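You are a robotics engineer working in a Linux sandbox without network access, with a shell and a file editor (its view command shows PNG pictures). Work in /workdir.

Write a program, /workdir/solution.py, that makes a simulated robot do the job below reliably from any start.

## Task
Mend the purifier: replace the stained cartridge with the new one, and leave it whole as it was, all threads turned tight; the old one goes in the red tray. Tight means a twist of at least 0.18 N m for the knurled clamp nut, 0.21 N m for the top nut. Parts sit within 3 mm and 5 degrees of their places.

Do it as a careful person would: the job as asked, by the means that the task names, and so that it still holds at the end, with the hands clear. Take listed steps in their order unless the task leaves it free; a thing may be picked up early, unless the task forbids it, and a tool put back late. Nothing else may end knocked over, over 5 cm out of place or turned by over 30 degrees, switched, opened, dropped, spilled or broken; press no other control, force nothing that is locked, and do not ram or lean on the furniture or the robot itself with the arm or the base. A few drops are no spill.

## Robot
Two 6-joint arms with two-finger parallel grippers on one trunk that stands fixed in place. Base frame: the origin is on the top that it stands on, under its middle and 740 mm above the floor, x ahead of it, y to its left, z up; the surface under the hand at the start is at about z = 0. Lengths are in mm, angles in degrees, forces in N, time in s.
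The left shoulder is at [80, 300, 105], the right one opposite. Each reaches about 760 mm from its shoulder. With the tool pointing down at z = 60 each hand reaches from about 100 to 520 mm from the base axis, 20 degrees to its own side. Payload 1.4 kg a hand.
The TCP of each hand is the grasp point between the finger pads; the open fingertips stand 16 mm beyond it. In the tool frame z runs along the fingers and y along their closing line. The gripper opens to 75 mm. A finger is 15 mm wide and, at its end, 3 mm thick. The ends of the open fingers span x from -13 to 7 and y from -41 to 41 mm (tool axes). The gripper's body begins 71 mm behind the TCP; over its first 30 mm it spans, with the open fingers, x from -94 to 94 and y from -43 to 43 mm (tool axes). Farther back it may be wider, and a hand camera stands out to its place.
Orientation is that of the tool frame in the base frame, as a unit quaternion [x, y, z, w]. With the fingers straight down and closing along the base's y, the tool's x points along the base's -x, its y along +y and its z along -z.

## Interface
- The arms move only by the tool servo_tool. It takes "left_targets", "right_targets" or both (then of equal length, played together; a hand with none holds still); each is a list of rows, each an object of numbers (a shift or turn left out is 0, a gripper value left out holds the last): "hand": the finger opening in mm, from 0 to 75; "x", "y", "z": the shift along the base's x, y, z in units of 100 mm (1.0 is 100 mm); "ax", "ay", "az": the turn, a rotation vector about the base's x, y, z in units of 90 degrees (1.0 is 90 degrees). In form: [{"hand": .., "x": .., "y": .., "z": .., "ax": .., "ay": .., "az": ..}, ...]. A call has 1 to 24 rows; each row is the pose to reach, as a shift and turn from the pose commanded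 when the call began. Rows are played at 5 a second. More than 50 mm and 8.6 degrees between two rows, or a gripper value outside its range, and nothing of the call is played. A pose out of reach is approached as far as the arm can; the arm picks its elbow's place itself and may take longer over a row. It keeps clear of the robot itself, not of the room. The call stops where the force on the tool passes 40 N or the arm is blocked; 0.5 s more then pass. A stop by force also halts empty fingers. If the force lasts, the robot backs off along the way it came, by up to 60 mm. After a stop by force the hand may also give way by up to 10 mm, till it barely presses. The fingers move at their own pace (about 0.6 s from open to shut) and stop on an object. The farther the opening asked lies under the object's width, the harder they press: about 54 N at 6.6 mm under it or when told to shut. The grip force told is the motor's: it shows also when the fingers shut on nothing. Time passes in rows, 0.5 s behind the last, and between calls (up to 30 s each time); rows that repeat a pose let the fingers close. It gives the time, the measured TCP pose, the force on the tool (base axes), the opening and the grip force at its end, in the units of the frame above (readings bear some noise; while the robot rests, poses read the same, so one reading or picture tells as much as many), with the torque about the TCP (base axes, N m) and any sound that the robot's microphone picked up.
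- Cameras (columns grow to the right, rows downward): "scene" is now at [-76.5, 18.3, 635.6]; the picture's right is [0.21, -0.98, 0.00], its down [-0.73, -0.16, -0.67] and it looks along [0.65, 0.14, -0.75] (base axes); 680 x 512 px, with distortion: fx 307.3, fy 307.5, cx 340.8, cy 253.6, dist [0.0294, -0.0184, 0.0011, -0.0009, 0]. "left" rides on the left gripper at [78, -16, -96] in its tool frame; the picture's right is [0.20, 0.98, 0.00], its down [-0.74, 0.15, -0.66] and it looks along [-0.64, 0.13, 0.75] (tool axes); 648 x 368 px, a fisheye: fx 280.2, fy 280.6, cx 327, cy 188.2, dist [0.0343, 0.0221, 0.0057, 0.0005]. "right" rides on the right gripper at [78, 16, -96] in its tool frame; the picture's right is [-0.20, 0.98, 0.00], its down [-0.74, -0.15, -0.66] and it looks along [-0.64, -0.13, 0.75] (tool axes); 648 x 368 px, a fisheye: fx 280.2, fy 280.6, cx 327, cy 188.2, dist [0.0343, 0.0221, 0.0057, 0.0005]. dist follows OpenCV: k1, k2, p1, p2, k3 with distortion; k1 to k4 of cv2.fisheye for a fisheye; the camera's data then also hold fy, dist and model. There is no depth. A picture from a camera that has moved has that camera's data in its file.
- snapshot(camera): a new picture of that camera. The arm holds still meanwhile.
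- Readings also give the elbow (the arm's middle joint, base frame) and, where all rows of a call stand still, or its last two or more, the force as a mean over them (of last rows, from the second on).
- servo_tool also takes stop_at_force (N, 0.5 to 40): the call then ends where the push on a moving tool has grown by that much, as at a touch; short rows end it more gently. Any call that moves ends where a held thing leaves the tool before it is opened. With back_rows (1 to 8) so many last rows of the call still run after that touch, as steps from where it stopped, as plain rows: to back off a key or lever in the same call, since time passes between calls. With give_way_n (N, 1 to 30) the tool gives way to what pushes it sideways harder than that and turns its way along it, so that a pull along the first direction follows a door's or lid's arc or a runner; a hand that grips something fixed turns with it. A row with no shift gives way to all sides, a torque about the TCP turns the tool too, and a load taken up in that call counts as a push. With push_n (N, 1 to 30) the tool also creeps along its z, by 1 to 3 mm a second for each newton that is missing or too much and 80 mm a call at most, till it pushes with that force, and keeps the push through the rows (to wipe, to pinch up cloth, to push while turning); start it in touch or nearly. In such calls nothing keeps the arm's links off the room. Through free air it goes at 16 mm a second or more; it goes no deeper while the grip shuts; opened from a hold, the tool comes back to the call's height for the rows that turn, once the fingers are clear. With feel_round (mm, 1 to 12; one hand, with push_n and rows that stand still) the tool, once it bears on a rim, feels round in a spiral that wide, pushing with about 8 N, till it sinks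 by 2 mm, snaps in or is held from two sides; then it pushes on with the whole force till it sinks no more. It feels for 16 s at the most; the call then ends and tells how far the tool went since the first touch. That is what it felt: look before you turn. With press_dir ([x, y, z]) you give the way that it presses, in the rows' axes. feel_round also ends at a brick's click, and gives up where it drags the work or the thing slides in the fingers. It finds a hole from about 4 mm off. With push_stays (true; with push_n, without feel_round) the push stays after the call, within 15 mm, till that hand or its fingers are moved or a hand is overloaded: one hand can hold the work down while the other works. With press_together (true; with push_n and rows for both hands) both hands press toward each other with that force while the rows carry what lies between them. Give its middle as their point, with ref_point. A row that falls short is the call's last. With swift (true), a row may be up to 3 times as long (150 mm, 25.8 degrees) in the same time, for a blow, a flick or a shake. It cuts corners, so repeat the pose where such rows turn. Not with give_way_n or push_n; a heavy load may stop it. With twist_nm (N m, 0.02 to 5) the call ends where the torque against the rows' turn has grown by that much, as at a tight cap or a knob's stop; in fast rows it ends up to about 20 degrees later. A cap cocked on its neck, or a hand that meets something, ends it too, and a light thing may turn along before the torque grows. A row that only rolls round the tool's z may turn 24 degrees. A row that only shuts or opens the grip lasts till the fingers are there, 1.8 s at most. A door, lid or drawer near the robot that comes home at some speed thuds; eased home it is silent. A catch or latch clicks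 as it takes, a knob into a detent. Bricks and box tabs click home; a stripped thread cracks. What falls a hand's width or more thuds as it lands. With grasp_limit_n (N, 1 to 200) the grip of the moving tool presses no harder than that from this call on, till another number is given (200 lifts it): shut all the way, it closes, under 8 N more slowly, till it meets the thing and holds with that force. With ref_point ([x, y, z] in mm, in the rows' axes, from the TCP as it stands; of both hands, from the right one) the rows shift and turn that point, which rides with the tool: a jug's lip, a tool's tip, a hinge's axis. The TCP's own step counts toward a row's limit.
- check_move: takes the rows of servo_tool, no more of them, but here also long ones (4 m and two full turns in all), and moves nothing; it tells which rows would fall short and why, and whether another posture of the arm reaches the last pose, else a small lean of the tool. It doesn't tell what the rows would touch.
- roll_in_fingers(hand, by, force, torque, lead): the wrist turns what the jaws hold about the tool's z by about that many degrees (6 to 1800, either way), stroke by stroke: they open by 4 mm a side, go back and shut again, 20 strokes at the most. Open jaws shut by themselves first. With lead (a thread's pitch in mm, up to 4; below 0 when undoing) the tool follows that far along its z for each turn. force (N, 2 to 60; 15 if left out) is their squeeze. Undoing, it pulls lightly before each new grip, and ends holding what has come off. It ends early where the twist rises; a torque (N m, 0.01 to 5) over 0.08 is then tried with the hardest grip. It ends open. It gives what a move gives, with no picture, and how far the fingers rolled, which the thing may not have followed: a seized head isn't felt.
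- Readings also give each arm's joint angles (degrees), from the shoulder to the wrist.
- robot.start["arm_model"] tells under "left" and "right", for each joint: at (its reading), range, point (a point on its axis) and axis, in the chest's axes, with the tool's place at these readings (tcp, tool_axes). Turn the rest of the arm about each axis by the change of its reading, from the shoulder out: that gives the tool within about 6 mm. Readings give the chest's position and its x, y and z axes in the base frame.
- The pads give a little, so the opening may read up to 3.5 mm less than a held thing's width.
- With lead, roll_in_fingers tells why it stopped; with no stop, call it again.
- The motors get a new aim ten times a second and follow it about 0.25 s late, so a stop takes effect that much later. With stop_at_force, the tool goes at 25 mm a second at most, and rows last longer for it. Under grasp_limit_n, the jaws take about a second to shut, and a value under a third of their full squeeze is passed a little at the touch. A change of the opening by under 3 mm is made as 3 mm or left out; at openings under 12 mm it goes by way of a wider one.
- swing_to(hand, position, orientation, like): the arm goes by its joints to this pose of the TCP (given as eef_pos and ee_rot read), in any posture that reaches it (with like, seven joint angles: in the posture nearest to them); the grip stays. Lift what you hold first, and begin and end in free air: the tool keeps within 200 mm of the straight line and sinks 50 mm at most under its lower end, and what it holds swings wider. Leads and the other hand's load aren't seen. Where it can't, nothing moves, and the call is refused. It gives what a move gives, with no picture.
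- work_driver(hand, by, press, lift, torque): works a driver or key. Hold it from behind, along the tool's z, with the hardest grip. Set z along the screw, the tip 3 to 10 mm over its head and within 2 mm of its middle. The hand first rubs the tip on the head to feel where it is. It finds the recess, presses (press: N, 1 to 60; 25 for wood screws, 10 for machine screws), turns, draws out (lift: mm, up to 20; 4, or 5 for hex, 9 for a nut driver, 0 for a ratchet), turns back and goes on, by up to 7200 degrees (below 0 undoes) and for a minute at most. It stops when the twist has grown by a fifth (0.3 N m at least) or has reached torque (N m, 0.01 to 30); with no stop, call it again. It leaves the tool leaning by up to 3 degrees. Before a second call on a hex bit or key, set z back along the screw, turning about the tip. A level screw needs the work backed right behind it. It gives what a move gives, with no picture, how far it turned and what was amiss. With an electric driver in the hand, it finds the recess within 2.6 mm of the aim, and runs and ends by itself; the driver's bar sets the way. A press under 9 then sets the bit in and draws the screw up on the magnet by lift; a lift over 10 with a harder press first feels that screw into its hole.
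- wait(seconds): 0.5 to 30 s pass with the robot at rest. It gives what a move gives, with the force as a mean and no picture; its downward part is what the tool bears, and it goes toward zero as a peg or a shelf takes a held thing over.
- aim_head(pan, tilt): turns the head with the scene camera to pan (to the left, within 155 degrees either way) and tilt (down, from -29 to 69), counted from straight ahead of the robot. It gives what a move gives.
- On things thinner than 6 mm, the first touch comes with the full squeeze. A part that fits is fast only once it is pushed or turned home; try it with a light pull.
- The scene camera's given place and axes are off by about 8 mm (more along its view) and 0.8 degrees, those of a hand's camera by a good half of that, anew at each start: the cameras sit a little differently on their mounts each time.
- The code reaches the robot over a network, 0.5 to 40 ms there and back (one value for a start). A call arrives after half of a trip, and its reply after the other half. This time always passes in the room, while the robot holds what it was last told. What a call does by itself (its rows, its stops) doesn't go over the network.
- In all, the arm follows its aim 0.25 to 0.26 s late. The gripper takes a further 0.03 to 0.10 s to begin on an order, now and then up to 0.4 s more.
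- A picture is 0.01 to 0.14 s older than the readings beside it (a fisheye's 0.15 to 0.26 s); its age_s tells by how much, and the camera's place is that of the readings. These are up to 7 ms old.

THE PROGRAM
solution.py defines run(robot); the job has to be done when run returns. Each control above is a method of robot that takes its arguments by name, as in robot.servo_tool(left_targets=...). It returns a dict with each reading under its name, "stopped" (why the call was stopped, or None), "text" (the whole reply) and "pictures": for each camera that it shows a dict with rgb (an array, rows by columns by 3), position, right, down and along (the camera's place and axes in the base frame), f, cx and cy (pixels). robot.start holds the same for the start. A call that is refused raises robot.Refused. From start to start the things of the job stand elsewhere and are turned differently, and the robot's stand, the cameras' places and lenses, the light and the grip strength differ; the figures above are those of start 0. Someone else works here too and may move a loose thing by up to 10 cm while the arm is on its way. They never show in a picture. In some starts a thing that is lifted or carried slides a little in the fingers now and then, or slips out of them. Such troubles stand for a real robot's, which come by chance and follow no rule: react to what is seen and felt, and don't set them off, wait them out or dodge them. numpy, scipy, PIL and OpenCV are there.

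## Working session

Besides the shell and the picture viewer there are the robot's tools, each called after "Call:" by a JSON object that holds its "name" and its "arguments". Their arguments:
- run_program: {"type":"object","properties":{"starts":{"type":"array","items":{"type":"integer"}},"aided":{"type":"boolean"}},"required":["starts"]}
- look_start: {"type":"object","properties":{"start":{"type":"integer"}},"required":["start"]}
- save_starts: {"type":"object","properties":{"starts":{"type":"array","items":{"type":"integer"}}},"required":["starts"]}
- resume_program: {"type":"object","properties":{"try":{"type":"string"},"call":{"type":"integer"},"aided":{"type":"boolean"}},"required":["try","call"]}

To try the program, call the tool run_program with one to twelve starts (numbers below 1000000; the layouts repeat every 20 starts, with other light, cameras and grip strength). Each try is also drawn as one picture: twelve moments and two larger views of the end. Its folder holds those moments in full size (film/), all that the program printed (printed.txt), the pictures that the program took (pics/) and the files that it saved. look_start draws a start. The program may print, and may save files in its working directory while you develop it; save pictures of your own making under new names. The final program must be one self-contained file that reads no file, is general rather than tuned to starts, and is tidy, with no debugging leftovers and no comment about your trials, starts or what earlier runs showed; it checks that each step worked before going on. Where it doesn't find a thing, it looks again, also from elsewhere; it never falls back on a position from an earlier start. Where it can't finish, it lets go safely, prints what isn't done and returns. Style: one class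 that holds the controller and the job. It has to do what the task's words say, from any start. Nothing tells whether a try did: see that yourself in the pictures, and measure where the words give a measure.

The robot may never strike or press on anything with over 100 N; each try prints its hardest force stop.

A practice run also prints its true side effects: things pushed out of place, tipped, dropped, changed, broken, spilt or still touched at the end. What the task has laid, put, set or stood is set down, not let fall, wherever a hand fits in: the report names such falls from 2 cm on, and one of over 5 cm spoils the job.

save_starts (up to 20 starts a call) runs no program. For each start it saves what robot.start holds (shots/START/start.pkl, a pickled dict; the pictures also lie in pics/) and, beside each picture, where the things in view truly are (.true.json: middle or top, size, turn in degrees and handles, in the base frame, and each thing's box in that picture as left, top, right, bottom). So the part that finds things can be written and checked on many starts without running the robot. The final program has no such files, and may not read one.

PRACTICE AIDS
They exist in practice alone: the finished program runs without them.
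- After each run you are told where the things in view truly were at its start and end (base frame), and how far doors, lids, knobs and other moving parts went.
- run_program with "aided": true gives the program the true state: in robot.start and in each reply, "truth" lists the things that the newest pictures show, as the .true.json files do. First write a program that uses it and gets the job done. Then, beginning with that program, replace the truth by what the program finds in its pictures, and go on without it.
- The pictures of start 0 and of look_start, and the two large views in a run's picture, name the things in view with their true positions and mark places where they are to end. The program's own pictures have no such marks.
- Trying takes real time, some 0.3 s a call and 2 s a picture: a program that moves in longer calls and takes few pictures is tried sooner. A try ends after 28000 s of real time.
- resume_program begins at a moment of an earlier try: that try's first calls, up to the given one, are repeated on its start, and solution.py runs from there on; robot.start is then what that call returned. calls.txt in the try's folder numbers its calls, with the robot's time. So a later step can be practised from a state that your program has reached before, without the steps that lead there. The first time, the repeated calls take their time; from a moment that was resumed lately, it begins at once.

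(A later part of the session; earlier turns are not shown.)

Call:
{"name": "run_program", "arguments": {"starts": [0,1,4,6,9,11,13,16]}}

```text
start 0: the program ran to its end; ended at 1831 s after 1505 calls; force stops 4, the hardest at 41 N; side effects: none; picture: runs/016_start0/film.png
truly, at the start (base frame, mm): purifier foot middle [288.0, 121.0, 72.0], turned -60.0 degrees; new cartridge middle [345.0, 313.0, 43.0], turned 16.0 degrees; purifier housing middle [282.0, 131.0, 79.0], turned -60.0 degrees; top nut middle [282.0, 131.0, 143.0], turned -60.0 degrees; scrap top [306.0, -109.0, 4.0], turned -112.0 degrees; spare board middle [310.0, 340.0, 10.0], turned -90.0 degrees; purifier leaflet middle [584.0, 268.0, 133.0], turned -92.0 degrees; red tray middle [306.0, -109.0, 15.0], turned -112.0 degrees
truly, at the end (base frame, mm): purifier foot middle [289.0, 120.0, 72.0], turned -60.0 degrees; new cartridge middle [284.0, 131.0, 59.0], turned -23.0 degrees; pressure disc middle [284.0, 131.0, 100.0], turned -47.0 degrees; purifier housing middle [274.0, 465.0, 55.0], turned 14.0 degrees; knurled clamp nut middle [158.0, 67.0, 7.0], turned -29.0 degrees; top nut middle [161.0, -13.0, 9.0], turned -21.0 degrees; stained cartridge middle [306.0, -107.0, 39.0], turned -81.0 degrees; scrap top [306.0, -109.0, 4.0], turned -112.0 degrees; spare board middle [310.0, 340.0, 10.0], turned -90.0 degrees; red tray middle [306.0, -109.0, 15.0], turned -112.0 degrees; purifier leaflet middle [584.0, 268.0, 133.0], turned -92.0 degrees
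[301 t454] SETBACK RuntimeError("the disc doesn't go down the rod") ['step:1493', 'put_on:1434', 'pass_gate:1561', 'pass_gate:1402']
Setback: the disc doesn't go down the rod.
[411 t578] SETBACK RuntimeError("the disc doesn't go down the rod") ['step:1493', 'put_on:1434', 'pass_gate:1561', 'pass_gate:1402']
Setback: the disc doesn't go down the rod.
[520 t702] SETBACK RuntimeError("the disc doesn't go down the rod") ['step:1493', 'put_on:1434', 'pass_gate:1561', 'pass_gate:1402']
Setback: the disc doesn't go down the rod.
[631 t828] SETBACK RuntimeError("the disc doesn't go down the rod") ['step:1493', 'put_on:1434', 'pass_gate:1561', 'pass_gate:1402']
Setback: the disc doesn't go down the rod.
[741 t953] SETBACK RuntimeError("the disc doesn't go down the rod") ['step:1493', 'put_on:1434', 'pass_gate:1561', 'pass_gate:1402']
Setback: the disc doesn't go down the rod.
[853 t1080] SETBACK RuntimeError("the disc doesn't reach its seat") ['step:1493', 'put_on:1438']
Setback: the disc doesn't reach its seat.
[961 t1204] SETBACK RuntimeError("the disc doesn't go down the rod") ['step:1493', 'put_on:1434', 'pass_gate:1561', 'pass_gate:1402']
Setback: the disc doesn't go down the rod.
[1070 t1329] SETBACK RuntimeError("the disc doesn't go down the rod") ['step:1493', 'put_on:1434', 'pass_gate:1561', 'pass_gate:1402']
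Setback: the disc doesn't go down the rod.
[1176 t1453] SETBACK RuntimeError("the disc doesn't go down the rod") ['step:1493', 'put_on:1434', 'pass_gate:1561', 'pass_gate:1402']
Setback: the disc doesn't go down the rod.
[1282 t1574] SETBACK RuntimeError("the disc doesn't go down the rod") ['step:1493', 'put_on:1434', 'pass_gate:1561', 'pass_gate:1402']
Setback: the disc doesn't go down the rod.
[1393 t1702] SETBACK RuntimeError("the disc doesn't go down the rod") ['step:1493', 'put_on:1434', 'pass_gate:1561', 'pass_gate:1402']
Setback: the disc doesn't go down the rod.
[1503 t1827] SETBACK RuntimeError("the disc doesn't go down the rod") ['step:1493', 'put_on:1434', 'pass_gate:1561', 'pass_gate:1402']
Setback: the disc doesn't go down the rod.
[1505 t1831] END fitted ['new cartridge'] wall 4577

start 1: the program ran to its end; ended at 391 s after 234 calls; force stops 0; side effects: none; picture: runs/016_start1/film.png
truly, at the start (base frame, mm): purifier foot middle [242.0, -68.0, 72.0], turned -122.0 degrees; new cartridge middle [276.0, 286.0, 19.0], turned -169.0 degrees; purifier housing middle [248.0, -58.0, 79.0], turned -122.0 degrees; top nut middle [248.0, -58.0, 143.0], turned -122.0 degrees; scrap top [245.0, -307.0, 4.0], turned -64.0 degrees; purifier leaflet middle [542.0, 209.0, 133.0], turned -87.0 degrees; red tray middle [245.0, -307.0, 15.0], turned -64.0 degrees; spare board middle [260.0, 190.0, 10.0], turned -90.0 degrees
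truly, at the end (base frame, mm): purifier foot middle [243.0, -70.0, 72.0], turned -120.0 degrees; new cartridge middle [250.0, -59.0, 59.0], turned -15.0 degrees; pressure disc middle [372.0, -418.0, 6.0], turned 164.0 degrees; purifier housing middle [275.0, -501.0, 55.0], turned 140.0 degrees; knurled clamp nut middle [430.0, -298.0, 7.0], turned -129.0 degrees; top nut middle [387.0, -179.0, 9.0], turned -67.0 degrees; stained cartridge middle [245.0, -306.0, 39.0], turned 127.0 degrees; scrap top [245.0, -307.0, 4.0], turned -64.0 degrees; red tray middle [245.0, -307.0, 15.0], turned -64.0 degrees; spare board middle [260.0, 190.0, 10.0], turned -90.0 degrees; purifier leaflet middle [542.0, 209.0, 133.0], turned -87.0 degrees
[234 t391] SETBACK RuntimeError('no hand can get at the disc') ['step:1493', 'put_on:1430', 'bring_over_rod:1418', 'pick_up:1253', 'stand_up:1244']
Setback: no hand can get at the disc.
[234 t391] SETBACK RuntimeError('no hand can get at the disc') ['step:1493', 'put_on:1430', 'bring_over_rod:1418', 'pick_up:1253', 'stand_up:1244']
Setback: no hand can get at the disc.
[234 t391] SETBACK RuntimeError('no hand can get at the disc') ['step:1493', 'put_on:1430', 'bring_over_rod:1418', 'pick_up:1253', 'stand_up:1244']
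Setback: no hand can get at the disc.
[234 t391] SETBACK RuntimeError('no hand can get at the disc') ['step:1493', 'put_on:1430', 'bring_over_rod:1418', 'pick_up:1253', 'stand_up:1244']
Setback: no hand can get at the disc.
[234 t391] SETBACK RuntimeError('no hand can get at the disc') ['step:1493', 'put_on:1430', 'bring_over_rod:1418', 'pick_up:1253', 'stand_up:1244']
Setback: no hand can get at the disc.
[234 t391] SETBACK RuntimeError('no hand can get at the disc') ['step:1493', 'put_on:1430', 'bring_over_rod:1418', 'pick_up:1253', 'stand_up:1244']
Setback: no hand can get at the disc.
[234 t391] SETBACK RuntimeError('no hand can get at the disc') ['step:1493', 'put_on:1430', 'bring_over_rod:1418', 'pick_up:1253', 'stand_up:1244']
Setback: no hand can get at the disc.
[234 t391] SETBACK RuntimeError('no hand can get at the disc') ['step:1493', 'put_on:1430', 'bring_over_rod:1418', 'pick_up:1253', 'stand_up:1244']
Setback: no hand can get at the disc.
[234 t391] SETBACK RuntimeError('no hand can get at the disc') ['step:1493', 'put_on:1430', 'bring_over_rod:1418', 'pick_up:1253', 'stand_up:1244']
Setback: no hand can get at the disc.
[234 t391] SETBACK RuntimeError('no hand can get at the disc') ['step:1493', 'put_on:1430', 'bring_over_rod:1418', 'pick_up:1253', 'stand_up:1244']
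Setback: no hand can get at the disc.
[234 t391] SETBACK RuntimeError('no hand can get at the disc') ['step:1493', 'put_on:1430', 'bring_over_rod:1418', 'pick_up:1253', 'stand_up:1244']
Setback: no hand can get at the disc.
[234 t391] SETBACK RuntimeError('no hand can get at the disc') ['step:1493', 'put_on:1430', 'bring_over_rod:1418', 'pick_up:1253', 'stand_up:1244']
Setback: no hand can get at the disc.
[234 t391] END fitted ['new cartridge'] wall 811

start 4: the program ran to its end; ended at 972 s after 657 calls; force stops 0; side effects: none; picture: runs/016_start4/film.png
truly, at the start (base frame, mm): purifier foot middle [372.0, -52.0, 72.0], turned -64.0 degrees; new cartridge middle [327.0, 158.0, 43.0], turned 100.0 degrees; purifier housing middle [367.0, -41.0, 79.0], turned -64.0 degrees; top nut middle [367.0, -41.0, 143.0], turned -64.0 degrees; scrap top [306.0, -307.0, 4.0], turned -91.0 degrees; red tray middle [306.0, -307.0, 15.0], turned -91.0 degrees; spare board middle [310.0, 190.0, 10.0], turned -90.0 degrees; purifier leaflet middle [583.0, 167.0, 133.0], turned -90.0 degrees
truly, at the end (base frame, mm): purifier foot middle [372.0, -52.0, 72.0], turned -65.0 degrees; new cartridge middle [367.0, -41.0, 59.0], turned 128.0 degrees; pressure disc middle [367.0, -41.0, 100.0], turned 7.0 degrees; purifier housing middle [368.0, -41.0, 79.0], turned -65.0 degrees; knurled clamp nut middle [367.0, -41.0, 113.0], turned -14.0 degrees; top nut middle [367.0, -41.0, 143.0], turned -65.0 degrees; stained cartridge middle [303.0, -305.0, 39.0], turned -69.0 degrees; scrap top [306.0, -307.0, 4.0], turned -91.0 degrees; red tray middle [306.0, -307.0, 15.0], turned -91.0 degrees; spare board middle [310.0, 190.0, 10.0], turned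 -90.0 degrees; purifier leaflet middle [583.0, 167.0, 133.0], turned -90.0 degrees
[275 t421] SETBACK RuntimeError("the new cartridge doesn't go down the rod") ['step:1493', 'put_on:1434', 'pass_gate:1561', 'pass_gate:1402']
Setback: the new cartridge doesn't go down the rod.
[383 t548] SETBACK RuntimeError("the new cartridge doesn't go down the rod") ['step:1493', 'put_on:1434', 'pass_gate:1561', 'pass_gate:1402']
Setback: the new cartridge doesn't go down the rod.
[657 t972] END fitted ['new cartridge', 'disc', 'clamp nut', 'housing', 'top nut'] wall 2308

start 6: the program ran to its end; ended at 1836 s after 1481 calls; force stops 2, the hardest at 42 N; side effects: none; picture: runs/016_start6/film.png
truly, at the start (base frame, mm): purifier foot middle [196.0, 102.0, 72.0], turned -63.0 degrees; new cartridge middle [233.0, 316.0, 43.0], turned 71.0 degrees; purifier housing middle [191.0, 113.0, 79.0], turned -63.0 degrees; top nut middle [191.0, 113.0, 143.0], turned -63.0 degrees; scrap top [219.0, -164.0, 4.0], turned -113.0 degrees; purifier leaflet middle [488.0, 324.0, 133.0], turned -94.0 degrees; spare board middle [210.0, 340.0, 10.0], turned -90.0 degrees; red tray middle [219.0, -164.0, 15.0], turned -113.0 degrees
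truly, at the end (base frame, mm): purifier foot middle [196.0, 101.0, 72.0], turned -61.0 degrees; new cartridge middle [191.0, 111.0, 59.0], turned 100.0 degrees; pressure disc middle [85.0, -126.0, 6.0], turned -53.0 degrees; purifier housing middle [307.0, 237.0, 55.0], turned -7.0 degrees; knurled clamp nut middle [123.0, -42.0, 7.0], turned -54.0 degrees; top nut middle [268.0, 479.0, 9.0], turned 15.0 degrees; stained cartridge middle [217.0, -165.0, 39.0], turned -124.0 degrees; scrap top [219.0, -164.0, 4.0], turned -113.0 degrees; spare board middle [210.0, 340.0, 10.0], turned -90.0 degrees; purifier leaflet middle [488.0, 324.0, 133.0], turned -94.0 degrees; red tray middle [219.0, -164.0, 15.0], turned -113.0 degrees
[305 t462] SETBACK RuntimeError("the disc doesn't go down the rod") ['step:1493', 'put_on:1434', 'pass_gate:1561', 'pass_gate:1402']
Setback: the disc doesn't go down the rod.
[413 t588] SETBACK RuntimeError("the disc doesn't go down the rod") ['step:1493', 'put_on:1434', 'pass_gate:1561', 'pass_gate:1402']
Setback: the disc doesn't go down the rod.
[521 t714] SETBACK RuntimeError("the disc doesn't go down the rod") ['step:1493', 'put_on:1434', 'pass_gate:1561', 'pass_gate:1402']
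Setback: the disc doesn't go down the rod.
[628 t838] SETBACK RuntimeError("the disc doesn't go down the rod") ['step:1493', 'put_on:1434', 'pass_gate:1561', 'pass_gate:1402']
Setback: the disc doesn't go down the rod.
[714 t938] SETBACK RuntimeError("the disc doesn't reach its seat") ['step:1493', 'put_on:1438']
Setback: the disc doesn't reach its seat.
[824 t1065] SETBACK RuntimeError("the disc doesn't go down the rod") ['step:1493', 'put_on:1434', 'pass_gate:1561', 'pass_gate:1402']
Setback: the disc doesn't go down the rod.
[932 t1191] SETBACK RuntimeError("the disc doesn't go down the rod") ['step:1493', 'put_on:1434', 'pass_gate:1561', 'pass_gate:1402']
Setback: the disc doesn't go down the rod.
[1041 t1318] SETBACK RuntimeError("the disc doesn't go down the rod") ['step:1493', 'put_on:1434', 'pass_gate:1561', 'pass_gate:1402']
Setback: the disc doesn't go down the rod.
[1151 t1447] SETBACK RuntimeError("the disc doesn't go down the rod") ['step:1493', 'put_on:1434', 'pass_gate:1561', 'pass_gate:1402']
Setback: the disc doesn't go down the rod.
[1260 t1574] SETBACK RuntimeError("the disc doesn't go down the rod") ['step:1493', 'put_on:1434', 'pass_gate:1561', 'pass_gate:1402']
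Setback: the disc doesn't go down the rod.
[1369 t1703] SETBACK RuntimeError("the disc doesn't go down the rod") ['step:1493', 'put_on:1434', 'pass_gate:1561', 'pass_gate:1402']
Setback: the disc doesn't go down the rod.
[1478 t1831] SETBACK RuntimeError("the disc doesn't go down the rod") ['step:1493', 'put_on:1434', 'pass_gate:1561', 'pass_gate:1402']
Setback: the disc doesn't go down the rod.
[1481 t1836] END fitted ['new cartridge'] wall 4514

start 9: the program ran to its end; ended at 896 s after 682 calls; force stops 8, the hardest at 49 N; side effects: none; picture: runs/016_start9/film.png
truly, at the start (base frame, mm): purifier foot middle [156.0, -28.0, 72.0], turned -80.0 degrees; new cartridge middle [240.0, 153.0, 43.0], turned -125.0 degrees; purifier housing middle [154.0, -16.0, 79.0], turned -80.0 degrees; top nut middle [154.0, -16.0, 143.0], turned -80.0 degrees; scrap top [217.0, -327.0, 4.0], turned -99.0 degrees; purifier leaflet middle [494.0, 151.0, 133.0], turned -89.0 degrees; red tray middle [217.0, -327.0, 15.0], turned -99.0 degrees; spare board middle [210.0, 190.0, 10.0], turned -90.0 degrees
truly, at the end (base frame, mm): purifier foot middle [242.0, 8.0, 72.0], turned -50.0 degrees; new cartridge middle [234.0, 17.0, 59.0], turned -142.0 degrees; pressure disc middle [235.0, 18.0, 100.0], turned -140.0 degrees; purifier housing middle [281.0, 452.0, 55.0], turned 28.0 degrees; knurled clamp nut middle [315.0, -160.0, 7.0], turned -153.0 degrees; top nut middle [396.0, -323.0, 9.0], turned 163.0 degrees; stained cartridge middle [219.0, -331.0, 39.0], turned -169.0 degrees; scrap top [217.0, -328.0, 4.0], turned -99.0 degrees; red tray middle [217.0, -328.0, 15.0], turned -99.0 degrees; spare board middle [210.0, 190.0, 10.0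], turned -90.0 degrees; purifier leaflet middle [494.0, 151.0, 133.0], turned -89.0 degrees
[339 t504] SETBACK RuntimeError("the disc doesn't go down the rod") ['step:1493', 'put_on:1434', 'pass_gate:1561', 'pass_gate:1402']
Setback: the disc doesn't go down the rod.
[450 t630] SETBACK RuntimeError("the disc doesn't go down the rod") ['step:1493', 'put_on:1434', 'pass_gate:1561', 'pass_gate:1402']
Setback: the disc doesn't go down the rod.
[561 t755] SETBACK RuntimeError("the disc doesn't go down the rod") ['step:1493', 'put_on:1434', 'pass_gate:1561', 'pass_gate:1402']
Setback: the disc doesn't go down the rod.
[671 t879] SETBACK RuntimeError("the disc doesn't go down the rod") ['step:1493', 'put_on:1434', 'pass_gate:1561', 'pass_gate:1402']
Setback: the disc doesn't go down the rod.
[673 t883] SETBACK RuntimeError('the left hand was stopped on its way') ['step:1483', 'park:1220', 'travel:1574', 'travel:841']
Setback: the left hand was stopped on its way.
[674 t884] SETBACK RuntimeError('the left hand was stopped on its way') ['step:1483', 'park:1220', 'travel:1574', 'travel:841']
Setback: the left hand was stopped on its way.
[675 t885] SETBACK RuntimeError('the left hand was stopped on its way') ['step:1483', 'park:1220', 'travel:1574', 'travel:841']
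Setback: the left hand was stopped on its way.
[676 t887] SETBACK RuntimeError('the left hand was stopped on its way') ['step:1483', 'park:1220', 'travel:1574', 'travel:841']
Setback: the left hand was stopped on its way.
[677 t888] SETBACK RuntimeError('the left hand was stopped on its way') ['step:1483', 'park:1220', 'travel:1574', 'travel:841']
Setback: the left hand was stopped on its way.
[678 t890] SETBACK RuntimeError('the left hand was stopped on its way') ['step:1483', 'park:1220', 'travel:1574', 'travel:841']
Setback: the left hand was stopped on its way.
[679 t891] SETBACK RuntimeError('the left hand was stopped on its way') ['step:1483', 'park:1220', 'travel:1574', 'travel:841']
Setback: the left hand was stopped on its way.
[680 t892] SETBACK RuntimeError('the left hand was stopped on its way') ['step:1483', 'park:1220', 'travel:1574', 'travel:841']
Setback: the left hand was stopped on its way.
[682 t896] END fitted ['new cartridge'] wall 2153

start 11: the program ran to its end; ended at 1601 s after 1185 calls; force stops 1, the hardest at 41 N; side effects: none; picture: runs/016_start11/film.png
truly, at the start (base frame, mm): purifier foot middle [145.0, 84.0, 72.0], turned -61.0 degrees; new cartridge middle [260.0, 290.0, 43.0], turned -90.0 degrees; purifier housing middle [139.0, 95.0, 79.0], turned -61.0 degrees; top nut middle [139.0, 95.0, 143.0], turned -61.0 degrees; scrap top [260.0, -195.0, 4.0], turned -66.0 degrees; spare board middle [260.0, 290.0, 10.0], turned -90.0 degrees; purifier leaflet middle [556.0, 207.0, 133.0], turned -90.0 degrees; red tray middle [260.0, -195.0, 15.0], turned -66.0 degrees
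truly, at the end (base frame, mm): purifier foot middle [146.0, 84.0, 72.0], turned -61.0 degrees; purifier housing middle [140.0, 96.0, 79.0], turned -63.0 degrees; top nut middle [140.0, 94.0, 143.0], turned -63.0 degrees; stained cartridge middle [259.0, -197.0, 39.0], turned -156.0 degrees; scrap top [260.0, -195.0, 4.0], turned -66.0 degrees; spare board middle [260.0, 290.0, 10.0], turned -90.0 degrees; red tray middle [260.0, -195.0, 15.0], turned -66.0 degrees; purifier leaflet middle [556.0, 207.0, 133.0], turned -90.0 degrees
[315 t474] SETBACK RuntimeError("the disc doesn't go down the rod") ['step:1493', 'put_on:1434', 'pass_gate:1561', 'pass_gate:1402']
Setback: the disc doesn't go down the rod.
[421 t596] SETBACK RuntimeError("the disc doesn't go down the rod") ['step:1493', 'put_on:1434', 'pass_gate:1561', 'pass_gate:1402']
Setback: the disc doesn't go down the rod.
[532 t722] SETBACK RuntimeError("the disc doesn't go down the rod") ['step:1493', 'put_on:1434', 'pass_gate:1561', 'pass_gate:1402']
Setback: the disc doesn't go down the rod.
[641 t847] SETBACK RuntimeError("the disc doesn't go down the rod") ['step:1493', 'put_on:1434', 'pass_gate:1561', 'pass_gate:1402']
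Setback: the disc doesn't go down the rod.
[750 t972] SETBACK RuntimeError("the disc doesn't go down the rod") ['step:1493', 'put_on:1434', 'pass_gate:1561', 'pass_gate:1402']
Setback: the disc doesn't go down the rod.
[829 t1063] SETBACK RuntimeError("the disc doesn't reach its seat") ['step:1493', 'put_on:1438']
Setback: the disc doesn't reach its seat.
[937 t1187] SETBACK RuntimeError("the disc doesn't go down the rod") ['step:1493', 'put_on:1434', 'pass_gate:1561', 'pass_gate:1402']
Setback: the disc doesn't go down the rod.
[1185 t1601] END fitted ['new cartridge', 'disc', 'clamp nut', 'housing', 'top nut'] wall 4083

start 13: the program ran to its end; ended at 1637 s after 1196 calls; force stops 0; side effects: none; picture: runs/016_start13/film.png
truly, at the start (base frame, mm): purifier foot middle [257.0, -50.0, 72.0], turned -124.0 degrees; new cartridge middle [369.0, 187.0, 19.0], turned -88.0 degrees; purifier housing middle [264.0, -39.0, 79.0], turned -124.0 degrees; top nut middle [264.0, -39.0, 143.0], turned -124.0 degrees; scrap top [267.0, -262.0, 4.0], turned -87.0 degrees; red tray middle [267.0, -262.0, 15.0], turned -87.0 degrees; purifier leaflet middle [524.0, 151.0, 133.0], turned -86.0 degrees; spare board middle [260.0, 190.0, 10.0], turned -90.0 degrees
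truly, at the end (base frame, mm): purifier foot middle [259.0, -53.0, 72.0], turned -121.0 degrees; new cartridge middle [265.0, -43.0, 59.0], turned 178.0 degrees; pressure disc middle [395.0, -156.0, 6.0], turned -171.0 degrees; purifier housing middle [240.0, -497.0, 55.0], turned 140.0 degrees; knurled clamp nut middle [434.0, -256.0, 7.0], turned -123.0 degrees; top nut middle [132.0, 38.0, 9.0], turned -82.0 degrees; stained cartridge middle [265.0, -261.0, 39.0], turned 154.0 degrees; scrap top [267.0, -262.0, 4.0], turned -87.0 degrees; red tray middle [267.0, -262.0, 15.0], turned -87.0 degrees; spare board middle [260.0, 198.0, 10.0], turned -91.0 degrees; purifier leaflet middle [524.0, 151.0, 133.0], turned -86.0 degrees
[323 t493] SETBACK RuntimeError('the disc could not be picked up') ['step:1493', 'put_on:1430', 'bring_over_rod:1418', 'pick_up:1263']
Setback: the disc could not be picked up.
[397 t592] SETBACK RuntimeError('the disc could not be picked up') ['step:1493', 'put_on:1430', 'bring_over_rod:1418', 'pick_up:1263']
Setback: the disc could not be picked up.
[481 t700] SETBACK RuntimeError('the disc could not be picked up') ['step:1493', 'put_on:1430', 'bring_over_rod:1418', 'pick_up:1263']
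Setback: the disc could not be picked up.
[556 t800] SETBACK RuntimeError('the disc could not be picked up') ['step:1493', 'put_on:1430', 'bring_over_rod:1418', 'pick_up:1263']
Setback: the disc could not be picked up.
[635 t905] SETBACK RuntimeError('the disc could not be picked up') ['step:1493', 'put_on:1430', 'bring_over_rod:1418', 'pick_up:1263']
Setback: the disc could not be picked up.
[712 t1007] SETBACK RuntimeError('the disc could not be picked up') ['step:1493', 'put_on:1430', 'bring_over_rod:1418', 'pick_up:1263']
Setback: the disc could not be picked up.
[789 t1108] SETBACK RuntimeError('the disc could not be picked up') ['step:1493', 'put_on:1430', 'bring_over_rod:1418', 'pick_up:1263']
Setback: the disc could not be picked up.
[870 t1213] SETBACK RuntimeError('the disc could not be picked up') ['step:1493', 'put_on:1430', 'bring_over_rod:1418', 'pick_up:1263']
Setback: the disc could not be picked up.
[949 t1317] SETBACK RuntimeError('the disc could not be picked up') ['step:1493', 'put_on:1430', 'bring_over_rod:1418', 'pick_up:1263']
Setback: the disc could not be picked up.
[1032 t1425] SETBACK RuntimeError('the disc could not be picked up') ['step:1493', 'put_on:1430', 'bring_over_rod:1418', 'pick_up:1263']
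Setback: the disc could not be picked up.
[1115 t1532] SETBACK RuntimeError('the disc could not be picked up') ['step:1493', 'put_on:1430', 'bring_over_rod:1418', 'pick_up:1263']
Setback: the disc could not be picked up.
[1196 t1637] SETBACK RuntimeError('the disc could not be picked up') ['step:1493', 'put_on:1430', 'bring_over_rod:1418', 'pick_up:1263']
Setback: the disc could not be picked up.
[1196 t1637] END fitted ['new cartridge'] wall 2697

start 16: the program ran to its end; ended at 997 s after 766 calls; force stops 0; side effects: none; picture: runs/016_start16/film.png
truly, at the start (base frame, mm): purifier foot middle [178.0, -76.0, 72.0], turned -70.0 degrees; new cartridge middle [242.0, 142.0, 43.0], turned 81.0 degrees; purifier housing middle [174.0, -65.0, 79.0], turned -70.0 degrees; top nut middle [174.0, -65.0, 143.0], turned -70.0 degrees; scrap top [216.0, -354.0, 4.0], turned -63.0 degrees; red tray middle [216.0, -354.0, 15.0], turned -63.0 degrees; purifier leaflet middle [478.0, 64.0, 133.0], turned -94.0 degrees; spare board middle [210.0, 140.0, 10.0], turned -90.0 degrees
truly, at the end (base frame, mm): purifier foot middle [222.0, -72.0, 72.0], turned -45.0 degrees; new cartridge middle [214.0, -63.0, 59.0], turned 42.0 degrees; pressure disc middle [142.0, -116.0, 6.0], turned -78.0 degrees; purifier housing middle [310.0, 406.0, 55.0], turned 29.0 degrees; knurled clamp nut middle [383.0, -448.0, 7.0], turned -167.0 degrees; top nut middle [397.0, -307.0, 9.0], turned -139.0 degrees; stained cartridge middle [217.0, -355.0, 39.0], turned 167.0 degrees; scrap top [216.0, -354.0, 4.0], turned -63.0 degrees; red tray middle [216.0, -354.0, 15.0], turned -63.0 degrees; spare board middle [210.0, 140.0, 10.0], turned -90.0 degrees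; purifier leaflet middle [478.0, 64.0, 133.0], turned -94.0 degrees
[338 t511] SETBACK RuntimeError("the disc doesn't go down the rod") ['step:1493', 'put_on:1434', 'pass_gate:1561', 'pass_gate:1402']
Setback: the disc doesn't go down the rod.
[444 t634] SETBACK RuntimeError("the disc doesn't go down the rod") ['step:1493', 'put_on:1434', 'pass_gate:1561', 'pass_gate:1402']
Setback: the disc doesn't go down the rod.
[554 t761] SETBACK RuntimeError("the disc doesn't go down the rod") ['step:1493', 'put_on:1434', 'pass_gate:1561', 'pass_gate:1402']
Setback: the disc doesn't go down the rod.
[663 t887] SETBACK RuntimeError("the disc doesn't go down the rod") ['step:1493', 'put_on:1434', 'pass_gate:1561', 'pass_gate:1402']
Setback: the disc doesn't go down the rod.
[701 t928] SETBACK RuntimeError('the disc is not on its seat') ['step:1493', 'put_on:1447']
Setback: the disc is not on its seat.
[705 t931] SETBACK RuntimeError('the purifier was not made out') ['step:1493', 'put_on:1430', 'grip_on_rod:1308']
Setback: the purifier was not made out.
[716 t943] SETBACK RuntimeError('the fingers missed the disc') ['step:1493', 'put_on:1430', 'grip_on_rod:1319', 'shut:1572', 'shut:1160']
Setback: the fingers missed the disc.
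[726 t953] SETBACK RuntimeError('the fingers missed the disc') ['step:1493', 'put_on:1430', 'grip_on_rod:1319', 'shut:1572', 'shut:1160']
Setback: the fingers missed the disc.
[735 t962] SETBACK RuntimeError('the fingers missed the disc') ['step:1493', 'put_on:1430', 'grip_on_rod:1319', 'shut:1572', 'shut:1160']
Setback: the fingers missed the disc.
[745 t972] SETBACK RuntimeError('the fingers missed the disc') ['step:1493', 'put_on:1430', 'grip_on_rod:1319', 'shut:1572', 'shut:1160']
Setback: the fingers missed the disc.
[756 t982] SETBACK RuntimeError('the fingers missed the disc') ['step:1493', 'put_on:1430', 'grip_on_rod:1319', 'shut:1572', 'shut:1160']
Setback: the fingers missed the disc.
[764 t991] SETBACK RuntimeError('the fingers missed the disc') ['step:1493', 'put_on:1430', 'grip_on_rod:1319', 'shut:1572', 'shut:1160']
Setback: the fingers missed the disc.
[766 t997] END fitted ['new cartridge'] wall 2338
```

```bash
cd /workdir; wc -l src/*.py dev/*.py; ls runs | tail -20
```

```text
   100 src/a_head.py
    62 src/b_things.py
   253 src/c_vision.py
   116 src/d_find.py
   151 src/e_arm.py
   360 src/f_class.py
   239 src/g_handle.py
   168 src/h_rod.py
    60 src/i_job.py
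    20 dev/T.py
  1380 dev/_all.py
    57 dev/base.py
     9 dev/build.py
    76 dev/dbg.py
    14 dev/e1.py
    16 dev/e2.py
    20 dev/e3.py
    17 dev/e4.py
    16 dev/e5.py
    30 dev/e6.py
    19 dev/e7.py
    31 dev/e8.py
    58 dev/f1.py
    66 dev/fake.py
    58 dev/fing.py
    48 dev/kin.py
    17 dev/mont.py
    15 dev/r1.py
     6 dev/r2.py
    15 dev/r3.py
     8 dev/t1.py
    29 dev/t2.py
    14 dev/t3.py
    42 dev/t4.py
    28 dev/t5.py
    12 dev/t6.py
   117 dev/vis.py
    62 dev/x2.py
  3809 total
008_start0
009_start0
010_start0
011_start0
011_start11
012_start0
012_start1
012_start4
012_start6
013_start1
014_start1
015_start1
016_start0
016_start1
016_start11
016_start13
016_start16
016_start4
016_start6
016_start9
```

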